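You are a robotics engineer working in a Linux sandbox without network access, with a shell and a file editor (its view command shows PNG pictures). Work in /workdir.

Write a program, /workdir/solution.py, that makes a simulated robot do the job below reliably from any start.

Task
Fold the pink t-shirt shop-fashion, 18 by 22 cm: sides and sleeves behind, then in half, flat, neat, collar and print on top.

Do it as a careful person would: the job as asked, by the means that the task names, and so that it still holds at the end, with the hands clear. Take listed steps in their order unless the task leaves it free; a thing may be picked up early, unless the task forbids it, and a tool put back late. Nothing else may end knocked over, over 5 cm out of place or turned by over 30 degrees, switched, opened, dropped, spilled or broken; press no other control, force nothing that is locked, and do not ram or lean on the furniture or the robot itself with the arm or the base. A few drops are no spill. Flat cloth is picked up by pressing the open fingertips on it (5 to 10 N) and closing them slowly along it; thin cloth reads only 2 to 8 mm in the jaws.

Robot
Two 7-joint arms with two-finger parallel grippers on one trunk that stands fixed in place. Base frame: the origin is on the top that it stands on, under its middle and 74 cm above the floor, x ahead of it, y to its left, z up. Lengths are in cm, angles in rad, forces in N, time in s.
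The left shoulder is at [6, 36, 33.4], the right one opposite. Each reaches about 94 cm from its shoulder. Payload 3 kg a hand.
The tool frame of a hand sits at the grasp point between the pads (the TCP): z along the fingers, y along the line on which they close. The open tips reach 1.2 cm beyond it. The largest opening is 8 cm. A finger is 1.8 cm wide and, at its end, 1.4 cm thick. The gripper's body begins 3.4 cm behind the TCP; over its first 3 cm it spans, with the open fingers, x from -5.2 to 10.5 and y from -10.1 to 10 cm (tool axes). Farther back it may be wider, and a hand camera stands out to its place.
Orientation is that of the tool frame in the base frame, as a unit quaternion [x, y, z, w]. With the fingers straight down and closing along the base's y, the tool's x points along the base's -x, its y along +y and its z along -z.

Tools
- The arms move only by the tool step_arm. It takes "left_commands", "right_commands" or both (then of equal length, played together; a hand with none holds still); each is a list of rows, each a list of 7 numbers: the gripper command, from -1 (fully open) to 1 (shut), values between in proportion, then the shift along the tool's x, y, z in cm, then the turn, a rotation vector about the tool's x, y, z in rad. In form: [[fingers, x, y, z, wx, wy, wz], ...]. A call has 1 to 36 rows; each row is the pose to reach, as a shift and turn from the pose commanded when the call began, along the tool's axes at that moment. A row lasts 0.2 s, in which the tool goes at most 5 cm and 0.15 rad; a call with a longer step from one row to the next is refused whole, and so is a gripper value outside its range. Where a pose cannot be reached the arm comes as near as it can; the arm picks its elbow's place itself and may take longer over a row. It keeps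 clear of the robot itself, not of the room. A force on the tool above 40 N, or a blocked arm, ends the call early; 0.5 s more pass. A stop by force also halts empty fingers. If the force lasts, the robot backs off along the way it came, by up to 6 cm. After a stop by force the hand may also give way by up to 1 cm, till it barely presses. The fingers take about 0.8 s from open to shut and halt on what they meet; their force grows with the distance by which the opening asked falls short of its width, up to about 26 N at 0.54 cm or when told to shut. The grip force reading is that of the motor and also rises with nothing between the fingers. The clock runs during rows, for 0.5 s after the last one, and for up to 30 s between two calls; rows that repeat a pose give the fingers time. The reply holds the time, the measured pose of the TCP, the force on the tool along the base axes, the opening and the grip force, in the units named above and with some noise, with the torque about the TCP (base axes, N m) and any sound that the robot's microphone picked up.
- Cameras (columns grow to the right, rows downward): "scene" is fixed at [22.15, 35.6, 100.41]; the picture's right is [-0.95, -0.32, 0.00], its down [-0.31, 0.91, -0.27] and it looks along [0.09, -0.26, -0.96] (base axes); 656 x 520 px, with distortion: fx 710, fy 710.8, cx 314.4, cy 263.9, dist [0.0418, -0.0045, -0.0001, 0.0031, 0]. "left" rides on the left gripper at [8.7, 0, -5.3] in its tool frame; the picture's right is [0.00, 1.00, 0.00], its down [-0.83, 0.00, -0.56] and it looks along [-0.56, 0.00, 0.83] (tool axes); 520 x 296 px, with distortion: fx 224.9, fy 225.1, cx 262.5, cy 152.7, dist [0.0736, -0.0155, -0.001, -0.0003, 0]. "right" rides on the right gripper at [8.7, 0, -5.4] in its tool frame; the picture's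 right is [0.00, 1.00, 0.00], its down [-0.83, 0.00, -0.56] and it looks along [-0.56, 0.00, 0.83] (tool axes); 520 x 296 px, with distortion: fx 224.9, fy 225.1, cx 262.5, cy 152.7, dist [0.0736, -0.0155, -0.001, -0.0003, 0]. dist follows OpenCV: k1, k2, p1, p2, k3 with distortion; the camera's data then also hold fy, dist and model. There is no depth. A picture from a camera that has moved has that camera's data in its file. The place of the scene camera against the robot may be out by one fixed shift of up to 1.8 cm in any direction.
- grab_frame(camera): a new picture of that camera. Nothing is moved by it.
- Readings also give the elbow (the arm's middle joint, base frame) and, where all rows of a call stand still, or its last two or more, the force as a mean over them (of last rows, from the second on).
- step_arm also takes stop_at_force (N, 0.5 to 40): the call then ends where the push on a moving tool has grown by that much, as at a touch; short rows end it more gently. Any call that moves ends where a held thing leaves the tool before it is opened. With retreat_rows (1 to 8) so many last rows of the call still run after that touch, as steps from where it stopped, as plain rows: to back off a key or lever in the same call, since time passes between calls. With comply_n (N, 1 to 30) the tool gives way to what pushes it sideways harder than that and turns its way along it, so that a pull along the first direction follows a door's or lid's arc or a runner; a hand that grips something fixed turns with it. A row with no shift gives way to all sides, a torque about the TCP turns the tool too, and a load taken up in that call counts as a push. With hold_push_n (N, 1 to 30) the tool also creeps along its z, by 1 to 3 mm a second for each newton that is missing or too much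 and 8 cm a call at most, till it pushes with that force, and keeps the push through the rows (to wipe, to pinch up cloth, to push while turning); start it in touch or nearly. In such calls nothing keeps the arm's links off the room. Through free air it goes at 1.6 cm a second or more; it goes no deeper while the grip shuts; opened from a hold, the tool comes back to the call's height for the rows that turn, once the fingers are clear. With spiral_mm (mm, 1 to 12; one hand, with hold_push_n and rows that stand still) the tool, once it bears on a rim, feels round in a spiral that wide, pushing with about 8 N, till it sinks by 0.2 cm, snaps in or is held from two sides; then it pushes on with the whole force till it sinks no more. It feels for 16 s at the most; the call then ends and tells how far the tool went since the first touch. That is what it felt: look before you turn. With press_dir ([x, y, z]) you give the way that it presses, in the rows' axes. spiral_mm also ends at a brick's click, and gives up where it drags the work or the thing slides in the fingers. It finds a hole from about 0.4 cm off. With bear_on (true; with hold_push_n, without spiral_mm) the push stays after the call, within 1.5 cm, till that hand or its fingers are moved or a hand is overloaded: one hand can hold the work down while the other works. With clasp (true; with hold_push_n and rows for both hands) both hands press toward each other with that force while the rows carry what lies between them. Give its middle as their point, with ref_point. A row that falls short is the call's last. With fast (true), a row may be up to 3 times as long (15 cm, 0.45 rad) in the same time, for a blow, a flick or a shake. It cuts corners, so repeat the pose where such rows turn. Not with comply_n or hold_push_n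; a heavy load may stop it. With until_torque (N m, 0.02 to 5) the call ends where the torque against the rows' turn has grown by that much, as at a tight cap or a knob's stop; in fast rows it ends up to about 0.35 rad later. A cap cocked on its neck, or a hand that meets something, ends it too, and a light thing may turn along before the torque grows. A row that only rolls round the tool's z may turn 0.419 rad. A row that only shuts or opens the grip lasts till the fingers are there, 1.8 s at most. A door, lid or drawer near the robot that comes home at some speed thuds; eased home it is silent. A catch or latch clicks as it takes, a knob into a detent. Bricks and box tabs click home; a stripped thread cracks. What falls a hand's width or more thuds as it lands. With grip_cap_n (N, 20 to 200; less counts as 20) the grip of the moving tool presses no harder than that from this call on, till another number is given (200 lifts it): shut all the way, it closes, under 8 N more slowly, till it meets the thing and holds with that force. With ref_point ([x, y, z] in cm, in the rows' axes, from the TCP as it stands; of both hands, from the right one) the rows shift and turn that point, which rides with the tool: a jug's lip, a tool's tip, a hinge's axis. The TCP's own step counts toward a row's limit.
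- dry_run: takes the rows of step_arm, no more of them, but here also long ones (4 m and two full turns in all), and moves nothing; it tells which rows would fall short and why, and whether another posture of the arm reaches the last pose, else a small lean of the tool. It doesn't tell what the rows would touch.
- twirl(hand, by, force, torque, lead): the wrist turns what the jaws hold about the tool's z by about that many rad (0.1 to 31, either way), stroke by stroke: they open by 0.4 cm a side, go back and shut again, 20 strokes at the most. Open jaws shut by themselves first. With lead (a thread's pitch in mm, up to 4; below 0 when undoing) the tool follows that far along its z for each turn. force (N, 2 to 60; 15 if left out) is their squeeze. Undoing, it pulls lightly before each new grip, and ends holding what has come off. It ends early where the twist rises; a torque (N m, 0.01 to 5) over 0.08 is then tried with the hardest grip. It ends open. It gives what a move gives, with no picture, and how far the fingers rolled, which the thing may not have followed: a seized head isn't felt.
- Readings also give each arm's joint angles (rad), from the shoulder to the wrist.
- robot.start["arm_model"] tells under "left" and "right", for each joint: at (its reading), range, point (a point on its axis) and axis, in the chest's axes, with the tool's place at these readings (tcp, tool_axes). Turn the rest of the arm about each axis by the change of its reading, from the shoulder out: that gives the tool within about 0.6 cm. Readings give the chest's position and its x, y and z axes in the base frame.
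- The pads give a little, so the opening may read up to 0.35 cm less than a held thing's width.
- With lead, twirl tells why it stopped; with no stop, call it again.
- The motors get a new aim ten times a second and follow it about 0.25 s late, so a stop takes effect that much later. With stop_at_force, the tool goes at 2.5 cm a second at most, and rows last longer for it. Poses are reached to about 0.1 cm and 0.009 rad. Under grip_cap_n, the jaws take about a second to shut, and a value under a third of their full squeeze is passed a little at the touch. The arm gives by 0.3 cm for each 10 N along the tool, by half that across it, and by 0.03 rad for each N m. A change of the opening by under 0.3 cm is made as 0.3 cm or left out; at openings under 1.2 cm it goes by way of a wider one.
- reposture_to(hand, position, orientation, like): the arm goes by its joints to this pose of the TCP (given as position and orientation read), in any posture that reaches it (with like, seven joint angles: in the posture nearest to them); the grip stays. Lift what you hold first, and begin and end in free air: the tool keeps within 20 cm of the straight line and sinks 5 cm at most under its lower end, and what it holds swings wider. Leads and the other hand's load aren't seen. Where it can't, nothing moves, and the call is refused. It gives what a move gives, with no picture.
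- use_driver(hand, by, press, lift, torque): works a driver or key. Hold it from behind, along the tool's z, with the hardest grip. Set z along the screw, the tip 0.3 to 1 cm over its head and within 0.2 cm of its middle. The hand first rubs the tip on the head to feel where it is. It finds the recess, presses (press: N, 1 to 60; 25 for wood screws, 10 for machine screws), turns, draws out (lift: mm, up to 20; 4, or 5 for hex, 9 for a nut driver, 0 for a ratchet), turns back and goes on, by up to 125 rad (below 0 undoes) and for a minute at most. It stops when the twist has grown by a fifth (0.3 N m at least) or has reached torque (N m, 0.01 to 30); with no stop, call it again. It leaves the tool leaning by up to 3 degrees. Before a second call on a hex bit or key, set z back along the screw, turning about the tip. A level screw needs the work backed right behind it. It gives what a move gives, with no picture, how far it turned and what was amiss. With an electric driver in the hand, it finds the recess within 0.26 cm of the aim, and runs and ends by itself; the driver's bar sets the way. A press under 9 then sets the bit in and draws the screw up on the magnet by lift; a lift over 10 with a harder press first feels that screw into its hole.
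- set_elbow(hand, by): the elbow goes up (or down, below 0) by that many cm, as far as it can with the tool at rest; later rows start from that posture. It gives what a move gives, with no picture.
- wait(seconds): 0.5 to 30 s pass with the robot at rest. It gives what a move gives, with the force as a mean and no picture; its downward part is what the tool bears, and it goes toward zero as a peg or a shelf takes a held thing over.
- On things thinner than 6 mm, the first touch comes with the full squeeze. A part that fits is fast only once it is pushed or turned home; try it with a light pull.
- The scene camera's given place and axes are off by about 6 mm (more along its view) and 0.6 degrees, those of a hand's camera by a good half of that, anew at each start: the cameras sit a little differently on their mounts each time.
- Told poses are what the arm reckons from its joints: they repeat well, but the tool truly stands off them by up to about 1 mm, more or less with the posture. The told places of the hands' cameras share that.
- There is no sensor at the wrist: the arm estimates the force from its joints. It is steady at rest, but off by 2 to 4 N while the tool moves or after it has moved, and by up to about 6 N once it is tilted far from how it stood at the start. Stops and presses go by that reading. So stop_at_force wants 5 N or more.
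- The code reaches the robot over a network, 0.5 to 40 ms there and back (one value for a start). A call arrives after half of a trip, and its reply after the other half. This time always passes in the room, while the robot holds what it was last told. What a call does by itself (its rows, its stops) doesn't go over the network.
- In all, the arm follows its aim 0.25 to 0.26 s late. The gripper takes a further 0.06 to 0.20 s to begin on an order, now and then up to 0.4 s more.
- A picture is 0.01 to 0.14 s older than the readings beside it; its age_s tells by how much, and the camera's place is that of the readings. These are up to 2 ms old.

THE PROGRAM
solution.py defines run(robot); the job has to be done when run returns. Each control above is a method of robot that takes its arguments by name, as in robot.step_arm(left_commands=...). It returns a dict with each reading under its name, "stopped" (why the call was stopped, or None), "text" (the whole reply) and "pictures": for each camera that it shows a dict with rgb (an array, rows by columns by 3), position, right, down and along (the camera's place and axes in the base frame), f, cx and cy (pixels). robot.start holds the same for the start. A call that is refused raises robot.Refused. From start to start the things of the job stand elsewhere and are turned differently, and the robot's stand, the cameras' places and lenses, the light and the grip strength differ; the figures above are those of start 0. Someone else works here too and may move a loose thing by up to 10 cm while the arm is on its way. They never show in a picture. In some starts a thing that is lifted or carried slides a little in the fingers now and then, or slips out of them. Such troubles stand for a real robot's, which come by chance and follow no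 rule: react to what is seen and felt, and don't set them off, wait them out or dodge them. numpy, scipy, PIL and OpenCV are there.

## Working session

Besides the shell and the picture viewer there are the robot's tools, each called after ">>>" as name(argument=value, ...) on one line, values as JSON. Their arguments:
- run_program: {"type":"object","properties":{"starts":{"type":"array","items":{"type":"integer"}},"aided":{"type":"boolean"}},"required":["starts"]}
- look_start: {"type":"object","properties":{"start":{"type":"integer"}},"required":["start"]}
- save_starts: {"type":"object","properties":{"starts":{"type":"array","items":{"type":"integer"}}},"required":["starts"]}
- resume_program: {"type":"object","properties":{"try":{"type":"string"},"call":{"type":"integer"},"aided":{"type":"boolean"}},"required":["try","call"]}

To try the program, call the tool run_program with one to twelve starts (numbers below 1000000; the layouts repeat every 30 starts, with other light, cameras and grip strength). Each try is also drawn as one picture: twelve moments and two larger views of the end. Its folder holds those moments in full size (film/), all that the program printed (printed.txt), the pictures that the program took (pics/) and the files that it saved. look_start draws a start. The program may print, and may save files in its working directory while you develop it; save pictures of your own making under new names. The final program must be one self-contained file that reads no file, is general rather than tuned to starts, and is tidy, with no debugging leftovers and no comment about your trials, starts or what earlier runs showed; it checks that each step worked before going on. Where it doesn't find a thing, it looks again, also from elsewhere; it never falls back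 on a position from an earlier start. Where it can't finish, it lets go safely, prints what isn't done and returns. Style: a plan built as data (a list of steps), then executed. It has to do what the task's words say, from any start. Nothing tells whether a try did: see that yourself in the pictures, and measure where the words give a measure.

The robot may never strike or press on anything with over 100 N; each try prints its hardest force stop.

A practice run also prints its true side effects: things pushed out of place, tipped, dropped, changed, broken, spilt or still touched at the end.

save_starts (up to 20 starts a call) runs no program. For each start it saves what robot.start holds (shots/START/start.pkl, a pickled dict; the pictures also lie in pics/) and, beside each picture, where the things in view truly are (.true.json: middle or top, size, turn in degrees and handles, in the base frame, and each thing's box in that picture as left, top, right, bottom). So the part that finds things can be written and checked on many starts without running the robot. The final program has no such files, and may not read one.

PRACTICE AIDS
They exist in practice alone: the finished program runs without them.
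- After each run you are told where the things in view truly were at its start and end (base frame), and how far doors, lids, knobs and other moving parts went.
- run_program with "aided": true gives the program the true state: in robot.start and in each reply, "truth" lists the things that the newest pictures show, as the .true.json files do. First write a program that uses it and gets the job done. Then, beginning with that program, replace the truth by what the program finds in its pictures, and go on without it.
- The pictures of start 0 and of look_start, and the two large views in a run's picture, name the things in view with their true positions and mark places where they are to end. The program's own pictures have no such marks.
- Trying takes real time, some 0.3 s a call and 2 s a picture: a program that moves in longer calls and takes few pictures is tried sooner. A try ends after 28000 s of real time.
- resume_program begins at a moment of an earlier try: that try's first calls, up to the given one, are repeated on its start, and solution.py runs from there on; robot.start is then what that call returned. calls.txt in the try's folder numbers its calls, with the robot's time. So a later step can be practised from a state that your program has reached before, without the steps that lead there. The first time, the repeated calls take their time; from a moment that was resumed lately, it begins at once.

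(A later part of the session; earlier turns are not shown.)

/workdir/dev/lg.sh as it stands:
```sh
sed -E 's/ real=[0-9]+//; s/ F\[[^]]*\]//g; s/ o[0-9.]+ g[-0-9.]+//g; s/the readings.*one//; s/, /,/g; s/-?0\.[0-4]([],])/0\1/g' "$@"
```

```bash
cd /workdir/runs; for s in 30 1 2 0 5; do echo == $s; grep -E "CASE|stopped in|out of reach|TROUBLE|JOB|DRY|REPOST|REFUS" 011_start$s/log.txt | sh ../dev/lg.sh | grep -v '^\[' | sed -E "s/\['[^]]*\]//; s/approached as far as the arm can//; s/\(1 is at the shoulder\)//g" | cut -c1-200; done
```

```text
== 30
CASE 62.5 0
JOB a lay
DRY 1.6  every row is in reach
JOB a own-near
DRY 3.5  left hand would fall short: row 20,21,22,23,24,25,26 (row 20: the arm would meet the other arm; short by 2.4 cm and 0.0 rad; another posture of the arm reaches the last pose) // right hand wo
    right hand out of reach,: row 9 (row 9: the arm would meet the other arm; short by 2.1 cm and 0.035 rad)
    right hand out of reach,: row 1 (row 1: the arm would meet the other arm; short by 1.6 cm and 0.017 rad)
    left hand out of reach,: row 3 (row 3: the arm would meet the other arm; short by 2.6 cm and 0.0 rad)
    left hand out of reach,: row 1 (row 1: the arm would meet the other arm; short by 3.6 cm and 0.0 rad)
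    left hand out of reach,: row 1 (row 1: the arm would meet the other arm; short by 2.2 cm and 0.0 rad)
    left hand out of reach,: row 2 (row 2: the arm would meet the other arm; short by 1.0 cm and 0.0 rad)
REPOSTURE left [1.9,-0.6,-1.0,1.9,0,1.9,1.0] [0,0,0,1.9,0,1.9,0] 35.3 time_s: 35.3 left_position: [40.94,14.61,48.82] left_orientation: [0.001,0.98,-0.001,0] left_force: [-0.5,1.4,0] left_moment: [-0.
REPOSTURE right [0,0,0.6,1.9,0,1.9,0] [0.5,0,0,1.9,0,1.8,0.5] 37.2 time_s: 37.2 left_position: [40.94,14.6,48.82] left_orientation: [0.001,0.98,-0.002,-0.199] left_force: [-0.6,1.5,0] left_moment: [-0
JOB a own-near R
DRY 3.8  left hand would fall short: row 9,10,25 (row 9: the arm would meet the other arm; short by 2.1 cm and 0.035 rad; another posture of the arm reaches the last pose) // right hand would fall sho
    left hand out of reach,: row 9 (row 9: the arm would meet the other arm; short by 2.1 cm and 0.035 rad)
    left hand out of reach,: row 1 (row 1: the arm would meet the other arm; short by 0.7 cm and 0.0 rad)
    right hand out of reach,: row 2 (row 2: the arm would meet the other arm; short by 2.6 cm and 0.0 rad)
    left hand out of reach,: row 2 (row 2: the arm would meet the other arm; short by 2.0 cm and 0.0 rad)
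    left hand out of reach,: row 1 (row 1: the arm would meet the other arm; short by 2.9 cm and 0.052 rad)
REFUSED it found no way there; nothing moved
JOB a own-far
DRY 0.3  every row is in reach
REPOSTURE left [-1.0,1.0,2.1,1.9,0,1.9,1.2] [0,0,0,1.9,0,1.9,0] 66.6 time_s: 66.6 left_position: [40.82,14.48,48.79] left_orientation: [-0.004,0.98,-0.006,-0.199] left_force: [0,0,-0.6] left_moment: [
JOB a own-far R
DRY 3.3  left hand would fall short: row 9,10 (row 9: the arm would meet the other arm; short by 3.1 cm and 0.017 rad; another posture of the arm reaches the last pose) // right hand would fall short:
    left hand out of reach,: row 9 (row 9: the arm would meet the other arm; short by 3.1 cm and 0.017 rad) right hand out of reach,approached as far as the arm can: row 9 (row 9: the arm would meet t
    left hand out of reach,: row 1 (row 1: the arm would meet the other arm; short by 2.2 cm and 0.017 rad)
REPOSTURE right [2.3,-1.2,-1.0,1.8,-0.6,2.1,1.4] [0.5,0,0,1.9,0,1.8,0.5] 87.5 time_s: 87.5 left_position: [41.07,14.52,48.67] left_orientation: [0.003,0.979,0.001,-0.203] left_force: [-1.3,0.6,-1.3] l
JOB a half 0
DRY 1.7  every row is in reach
REPOSTURE left [-1.6,0,2.3,1.9,0,1.8,0.7] [0,0,0,1.9,0,1.9,0] 108.4 time_s: 108.4 left_position: [40.88,14.33,48.72] left_orientation: [0.002,0.98,0.006,-0.199] left_force: [-0.7,2.1,-1.2] left_moment
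REPOSTURE right [1.1,0,-0.5,1.9,0,1.8,0.6] [0.5,0,0,1.9,0,1.8,0.5] 110.1 time_s: 110.1 left_position: [40.87,14.33,48.72] left_orientation: [0.003,0.98,0.002,-0.198] left_force: [0,2.5,-0.8] left_mome
JOB a half 8
DRY 5.1  left hand would fall short: row 10 (row 10: the arm would meet the other arm; short by 4.9 cm and 0.157 rad; another posture of the arm reaches the last pose) // right hand would fall short: 
    left hand out of reach,: row 2 (row 2: the arm would meet the robot's body; short by 0.6 cm and 0.017 rad)
REPOSTURE left [1.6,-0.5,-0.9,1.9,0,1.8,0.8] [0,0,0,1.9,0,1.9,0] 129.9 time_s: 129.9 left_position: [40.91,14.53,48.63] left_orientation: [0.001,0.98,-0.003,-0.199] left_force: [0,1.3,0] left_moment: 
== 1
CASE 66.75 0
JOB a lay
DRY 1.3  every row is in reach
TROUBLE stopped in row 12 (right hand): the force on the tool passed its limit at 40 N (
JOB a own-near
DRY 3.8  left hand would fall short: row 11,20,21,22,23,24,25,26,27 (row 11: the arm would meet the other arm; short by 1.3 cm and 0.0 rad; another posture of the arm reaches the last pose) // right h
    right hand out of reach,: row 10 (row 10: the arm would meet the other arm; short by 2.2 cm and 0.035 rad)
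    right hand out of reach,: row 1 (row 1: the arm would meet the other arm; short by 0.7 cm and 0.0 rad)
    left hand out of reach,: row 2 (row 2: the arm would meet the other arm; short by 0.4 cm and 0.0 rad)
    left hand out of reach,: row 1 (row 1: the arm would meet the other arm; short by 4.2 cm and 0.0 rad)
    left hand out of reach,: row 1 (row 1: the arm would meet the other arm; short by 1.4 cm and 0.0 rad)
    left hand out of reach,: row 1 (row 1: the arm would meet the other arm; short by 2.0 cm and 0.0 rad)
REPOSTURE left [1.6,0,-0.9,1.9,0,1.8,0.8] [0,0,0,1.9,0,1.9,0] 34.2 time_s: 34.2 left_position: [40.87,14.55,48.7] left_orientation: [0,0.98,-0.004,0] left_force: [-0.9,-0.8,-1.7] left_moment: [0.25,-0
REPOSTURE right [-0.6,0,0.9,1.9,0,1.9,0] [0.5,0,0,1.9,0,1.8,0.5] 36.6 time_s: 36.6 left_position: [40.85,14.56,48.7] left_orientation: [0,0.979,-0.002,-0.203] left_force: [0,-1.2,-1.8] left_moment: [0
JOB a own-near R
DRY 3.8  left hand would fall short: row 10,11 (row 10: the arm would meet the other arm; short by 2.1 cm and 0.035 rad; another posture of the arm reaches the last pose) // right hand would fall shor
    left hand out of reach,: row 10 (row 10: the arm would meet the other arm; short by 2.2 cm and 0.035 rad)
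    left hand out of reach,: row 1 (row 1: the arm would meet the other arm; short by 0.8 cm and 0.0 rad)
    right hand out of reach,: row 1 (row 1: the arm would meet the other arm; short by 2.6 cm and 0.0 rad)
    left hand out of reach,: row 2 (row 2: the arm would meet the other arm; short by 2.1 cm and 0.0 rad)
    left hand out of reach,: row 1 (row 1: the arm would meet the other arm; short by 2.6 cm and 0.035 rad)
REFUSED it found no way there; nothing moved
JOB a own-far
DRY 1.4  right hand would fall short: row 5 (row 5: the arm would meet the other arm; short by 2.0 cm and 0.035 rad; another posture of the arm reaches the last pose)
    right hand out of reach,: row 5 (row 5: the arm would meet the other arm; short by 2.0 cm and 0.035 rad)
REPOSTURE left [-0.9,1.2,2.1,1.8,-0.6,2.1,1.4] [0,0,0,1.9,0,1.9,0] 66.3 time_s: 66.3 left_position: [40.9,14.44,48.74] left_orientation: [0,0.98,-0.001,0] left_force: [0,-2.1,-2.7] left_moment: [0.22,
REPOSTURE right [0,0,0,1.9,0,1.9,0] [0.5,0,0,1.9,0,1.8,0.5] 67.6 time_s: 67.6 left_position: [40.91,14.43,48.73] left_orientation: [-0.001,0.98,-0.001,-0.201] left_force: [0,-2.0,-2.5] left_moment: [0
JOB a own-far R
DRY 1.3  left hand would fall short: row 5 (row 5: the arm would meet the other arm; short by 1.2 cm and 0.017 rad; another posture of the arm reaches the last pose)
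    left hand out of reach,: row 5 (row 5: the arm would meet the other arm; short by 1.2 cm and 0.017 rad)
REPOSTURE left [0.8,0,0,1.9,0,1.8,0.5] [0,0,0,1.9,0,1.9,0] 86.3 time_s: 86.3 left_position: [40.92,14.54,48.75] left_orientation: [-0.002,0.98,0,0] left_force: [0.8,-2.4,-1.6] left_moment: [0.27,-0.01
REPOSTURE right [2.3,-1.2,-1.0,1.8,-0.6,2.1,1.4] [0.5,0,0,1.9,0,1.8,0.5] 89.9 time_s: 89.9 left_position: [40.93,14.55,48.76] left_orientation: [-0.002,0.98,0,-0.199] left_force: [1.0,-2.4,-1.6] left_
JOB a half 0
DRY 2.3  every row is in reach
REPOSTURE left [-1.6,0,2.2,1.9,0,1.8,0.8] [0,0,0,1.9,0,1.9,0] 112.8 time_s: 112.8 left_position: [40.75,14.59,48.62] left_orientation: [-0.002,0.98,0,-0.198] left_force: [0.6,-0.6,-1.8] left_moment: [
REPOSTURE right [0.9,0,0,1.9,0,1.8,0.5] [0.5,0,0,1.9,0,1.8,0.5] 114.2 time_s: 114.2 left_position: [40.79,14.57,48.62] left_orientation: [-0.002,0.98,-0.001,-0.198] left_force: [1.2,-0.9,-1.5] left_mo
JOB a half 8
DRY 1.6  every row is in reach
TROUBLE stopped in row 1 (left hand): the arm was blocked (arm near the other arm); the commanded pose is now the measured one
REPOSTURE left [-0.5,0,0.8,1.9,0,1.9,0] [0,0,0,1.9,0,1.9,0] 129.0 time_s: 129.0 left_position: [41.07,14.57,48.77] left_orientation: [-0.002,0.98,0,-0.201] left_force: [0,-1.0,-1.2] left_moment: [0.18
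== 2
CASE 72.25 0
JOB a lay
DRY 1.0  every row is in reach
TROUBLE stopped in row 12 (left hand): the force on the tool passed its limit at 40 N (
REPOSTURE left [0.8,0,0,1.9,0,1.8,0.5] [0,0,0.5,1.9,0,1.9,0] 19.0 time_s: 19.0 left_position: [40.86,14.39,48.72] left_orientation: [-0.002,0.98,0.003,-0.199] left_force: [-1.2,1.4,3.0] left_moment: [
JOB a own-near
DRY 2.5  left hand would fall short: row 12,20,21,22,23,24,25,26,27 (row 12: the arm would meet the other arm; short by 1.3 cm and 0.0 rad; another posture of the arm reaches the last pose)
    left hand out of reach,: row 2 (row 2: the arm would meet the other arm; short by 1.3 cm and 0.0 rad)
    left hand out of reach,: row 2 (row 2: the arm would meet the other arm; short by 1.5 cm and 0.0 rad)
    left hand out of reach,: row 1 (row 1: the arm would meet the other arm; short by 3.0 cm and 0.0 rad)
    left hand out of reach,: row 1 (row 1: the arm would meet the other arm; short by 2.5 cm and 0.0 rad)
    left hand out of reach,: row 2 (row 2: the arm would meet the other arm; short by 1.0 cm and 0.0 rad)
REPOSTURE left [1.8,-0.6,-1.0,1.9,0,1.8,0.9] [0,0,0.5,1.9,0,1.9,0] 37.7 time_s: 37.7 left_position: [40.99,14.5,48.72] left_orientation: [-0.002,0.98,0.001,0] left_force: [-0.8,0.5,0.8] left_moment: [
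REPOSTURE right [0,0,0.7,1.9,0,1.9,0] [0.5,0,0,1.9,0,1.8,0.5] 39.8 time_s: 39.8 left_position: [40.99,14.51,48.74] left_orientation: [-0.002,0.98,0.001,-0.199] left_force: [-0.7,0.5,0.7] left_moment: 
JOB a own-near R
DRY 2.9  left hand would fall short: row 9 (row 9: the arm would meet the other arm; short by 1.9 cm and 0.017 rad; another posture of the arm reaches the last pose) // right hand would fall short: ro
    left hand out of reach,: row 9 (row 9: the arm would meet the other arm; short by 1.9 cm and 0.017 rad)
    right hand out of reach,: row 1 (row 1: the arm would meet the other arm; short by 2.7 cm and 0.0 rad)
    left hand out of reach,: row 2 (row 2: the arm would meet the other arm; short by 3.1 cm and 0.0 rad)
    left hand out of reach,: row 1 (row 1: the arm would meet the other arm; short by 1.8 cm and 0.017 rad)
REFUSED it found no way there; nothing moved
JOB a own-far
DRY 0.4  every row is in reach
REPOSTURE left [-1.0,1.0,2.1,1.9,-0.5,2.0,1.3] [0,0,0.5,1.9,0,1.9,0] 67.5 time_s: 67.5 left_position: [40.88,14.49,48.73] left_orientation: [0,0.98,0.001,0] left_force: [0.7,0,0] left_moment: [0.13,-0
JOB a own-far R
DRY 2.8  left hand would fall short: row 9 (row 9: the arm would meet the other arm; short by 2.0 cm and 0.017 rad; another posture of the arm reaches the last pose) // right hand would fall short: ro
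    left hand out of reach,: row 9 (row 9: the arm would meet the other arm; short by 2.0 cm and 0.017 rad) right hand out of reach,approached as far as the arm can: row 9 (row 9: the arm would meet t
REPOSTURE left [0,0,0,1.9,0,1.9,0] [0,0,0.5,1.9,0,1.9,0] 86.1 time_s: 86.1 left_position: [40.92,14.58,48.7] left_orientation: [0.001,0.979,-0.002,-0.203] left_force: [-0.7,0,0.5] left_moment: [0,-0.1
REPOSTURE right [2.3,-1.2,-1.0,1.8,-0.6,2.1,1.4] [0.5,0,0,1.9,0,1.8,0.5] 89.8 time_s: 89.8 left_position: [40.99,14.61,48.69] left_orientation: [0.001,0.979,-0.002,-0.202] left_force: [-1.6,0,2.1] lef
JOB a half 0
DRY 1.3  every row is in reach
REPOSTURE left [1.7,-0.5,-1.0,1.9,0,1.8,0.8] [0,0,0.5,1.9,0,1.9,0] 110.8 time_s: 110.8 left_position: [40.96,14.39,48.73] left_orientation: [-0.001,0.98,0.005,-0.199] left_force: [0,-0.8,0.9] left_mom
REPOSTURE right [0.9,0,0,1.9,0,1.8,0.5] [0.5,0,0,1.9,0,1.8,0.5] 112.1 time_s: 112.1 left_position: [40.95,14.39,48.75] left_orientation: [-0.001,0.98,0.005,-0.199] left_force: [0,-0.8,1.0] left_moment
JOB a half 8
DRY 1.5  every row is in reach
TROUBLE stopped in row 3 (left hand): the arm was blocked (arm near the other arm); the commanded pose is now the measured one
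REPOSTURE left [0,0,0.7,1.9,0,1.9,0] [0,0,0.5,1.9,0,1.9,0] 124.3 time_s: 124.3 left_position: [40.98,14.45,48.71] left_orientation: [-0.002,0.98,0.002,-0.199] left_force: [-0.5,0,2.1] left_moment: [0.
== 0
CASE 62.0 1
JOB b lay
DRY 0.6  every row is in reach
REPOSTURE left [0,0,0.6,1.9,0,1.9,0] [0,0,0.6,1.9,0,1.9,0] 18.0 time_s: 18.0 left_position: [40.88,14.52,48.68] left_orientation: [0.001,0.979,0,-0.203] left_force: [-1.2,-1.5,0] left_moment: [0.43,-0
JOB b own-far 0
DRY 3.3  right hand would fall short: row 28 (row 28: the arm would meet the robot's body; short by 1.8 cm and 0.0 rad; no clear posture reaches the last pose from here; it does with the tool turned b
    right hand out of reach,: row 3 (row 3: the arm would meet the robot's body; short by 2.0 cm and 0.0 rad)
REPOSTURE left [-1.3,0.6,2.1,1.9,0,1.9,1.0] [0,0,0.6,1.9,0,1.9,0] 35.8 time_s: 35.8 left_position: [41.0,14.5,48.76] left_orientation: [-0.004,0.98,-0.001,0] left_force: [-0.8,-1.4,0] left_moment: [0.
JOB b own-far R 0
DRY 2.0  left hand would fall short: row 28 (row 28: the arm would meet the robot's body; short by 1.7 cm and 0.0 rad; no clear posture reaches the last pose from here; it does with the tool turned by
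    left hand out of reach,: row 3 (row 3: the arm would meet the robot's body; short by 2.0 cm and 0.0 rad)
    left hand out of reach,: row 3 (row 3: the arm would meet the other arm; short by 2.1 cm and 0.017 rad)
REPOSTURE left [0.7,-0.6,0,2.6,0,1.1,0.9] [0,-0.9,0.9,2.6,0.8,1.4,0.5] 51.4 time_s: 51.4 left_position: [20.87,2.68,31.65] left_orientation: [0,0.998,0.003,-0.062] left_force: [-0.7,-0.7,0] left_momen
JOB b own-far -20
DRY 1.5  left hand would fall short: row 3 (row 3: the arm would meet the other arm; short by 2.1 cm and 0.0 rad; no clear posture reaches the last pose from here; it does with the tool turned by [-0.
    left hand out of reach,: row 3 (row 3: the arm would meet the other arm; short by 2.1 cm and 0.0 rad) right hand out of reach,approached as far as the arm can: row 3 (row 3: the arm would meet the
TROUBLE stopped in row 3 (right hand): the force on the tool passed its limit at 40 N (
== 5
CASE 67.0 1
JOB b lay
DRY 0.7  every row is in reach
REPOSTURE left [0,0,0,1.9,0,1.9,0] [0,0,0.5,1.9,0,1.9,0] 18.3 time_s: 18.3 left_position: [40.84,14.35,48.76] left_orientation: [0,0.979,0.002,-0.202] left_force: [-0.9,0.5,0] left_moment: [-0.13,0,0]
REPOSTURE right [0.8,0,0,1.9,0,1.8,0.5] [0.5,0,0,1.9,0,1.8,0.5] 19.4 time_s: 19.4 left_position: [40.85,14.36,48.75] left_orientation: [0,0.979,0.002,-0.203] left_force: [0,0.7,0] left_moment: [-0.14,
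JOB b own-far 0
DRY 0.4  every row is in reach
REPOSTURE left [-1.3,0.6,2.1,1.9,0,1.8,0.9] [0,0,0.5,1.9,0,1.9,0] 36.6 time_s: 36.6 left_position: [41.0,14.46,48.81] left_orientation: [0.002,0.981,0.001,-0.196] left_force: [-0.8,0,0] left_moment: [
JOB b own-far R 0
DRY 1.2  every row is in reach
    left hand out of reach,: row 3 (row 3: the arm would meet the other arm; short by 1.5 cm and 0.017 rad)
REPOSTURE left [0,-0.6,0.7,2.6,0.5,1.2,0.6] [0,-0.9,0.9,2.5,0.7,1.4,0] 50.0 time_s: 50.0 left_position: [24.68,4.04,31.96] left_orientation: [0.001,0.998,-0.003,-0.056] left_force: [-0.7,0.8,1.0] left
JOB b own-far -20
DRY 1.1  left hand would fall short: row 3 (row 3: the arm would meet the other arm; short by 2.4 cm and 0.0 rad; no clear posture reaches the last pose from here; it does with the tool turned by [-0.
    left hand out of reach,: row 3 (row 3: the arm would meet the other arm; short by 2.4 cm and 0.0 rad) right hand out of reach,approached as far as the arm can: row 3 (row 3: the arm would meet the
TROUBLE stopped in row 3 (right hand): the force on the tool passed its limit at 40 N (
```

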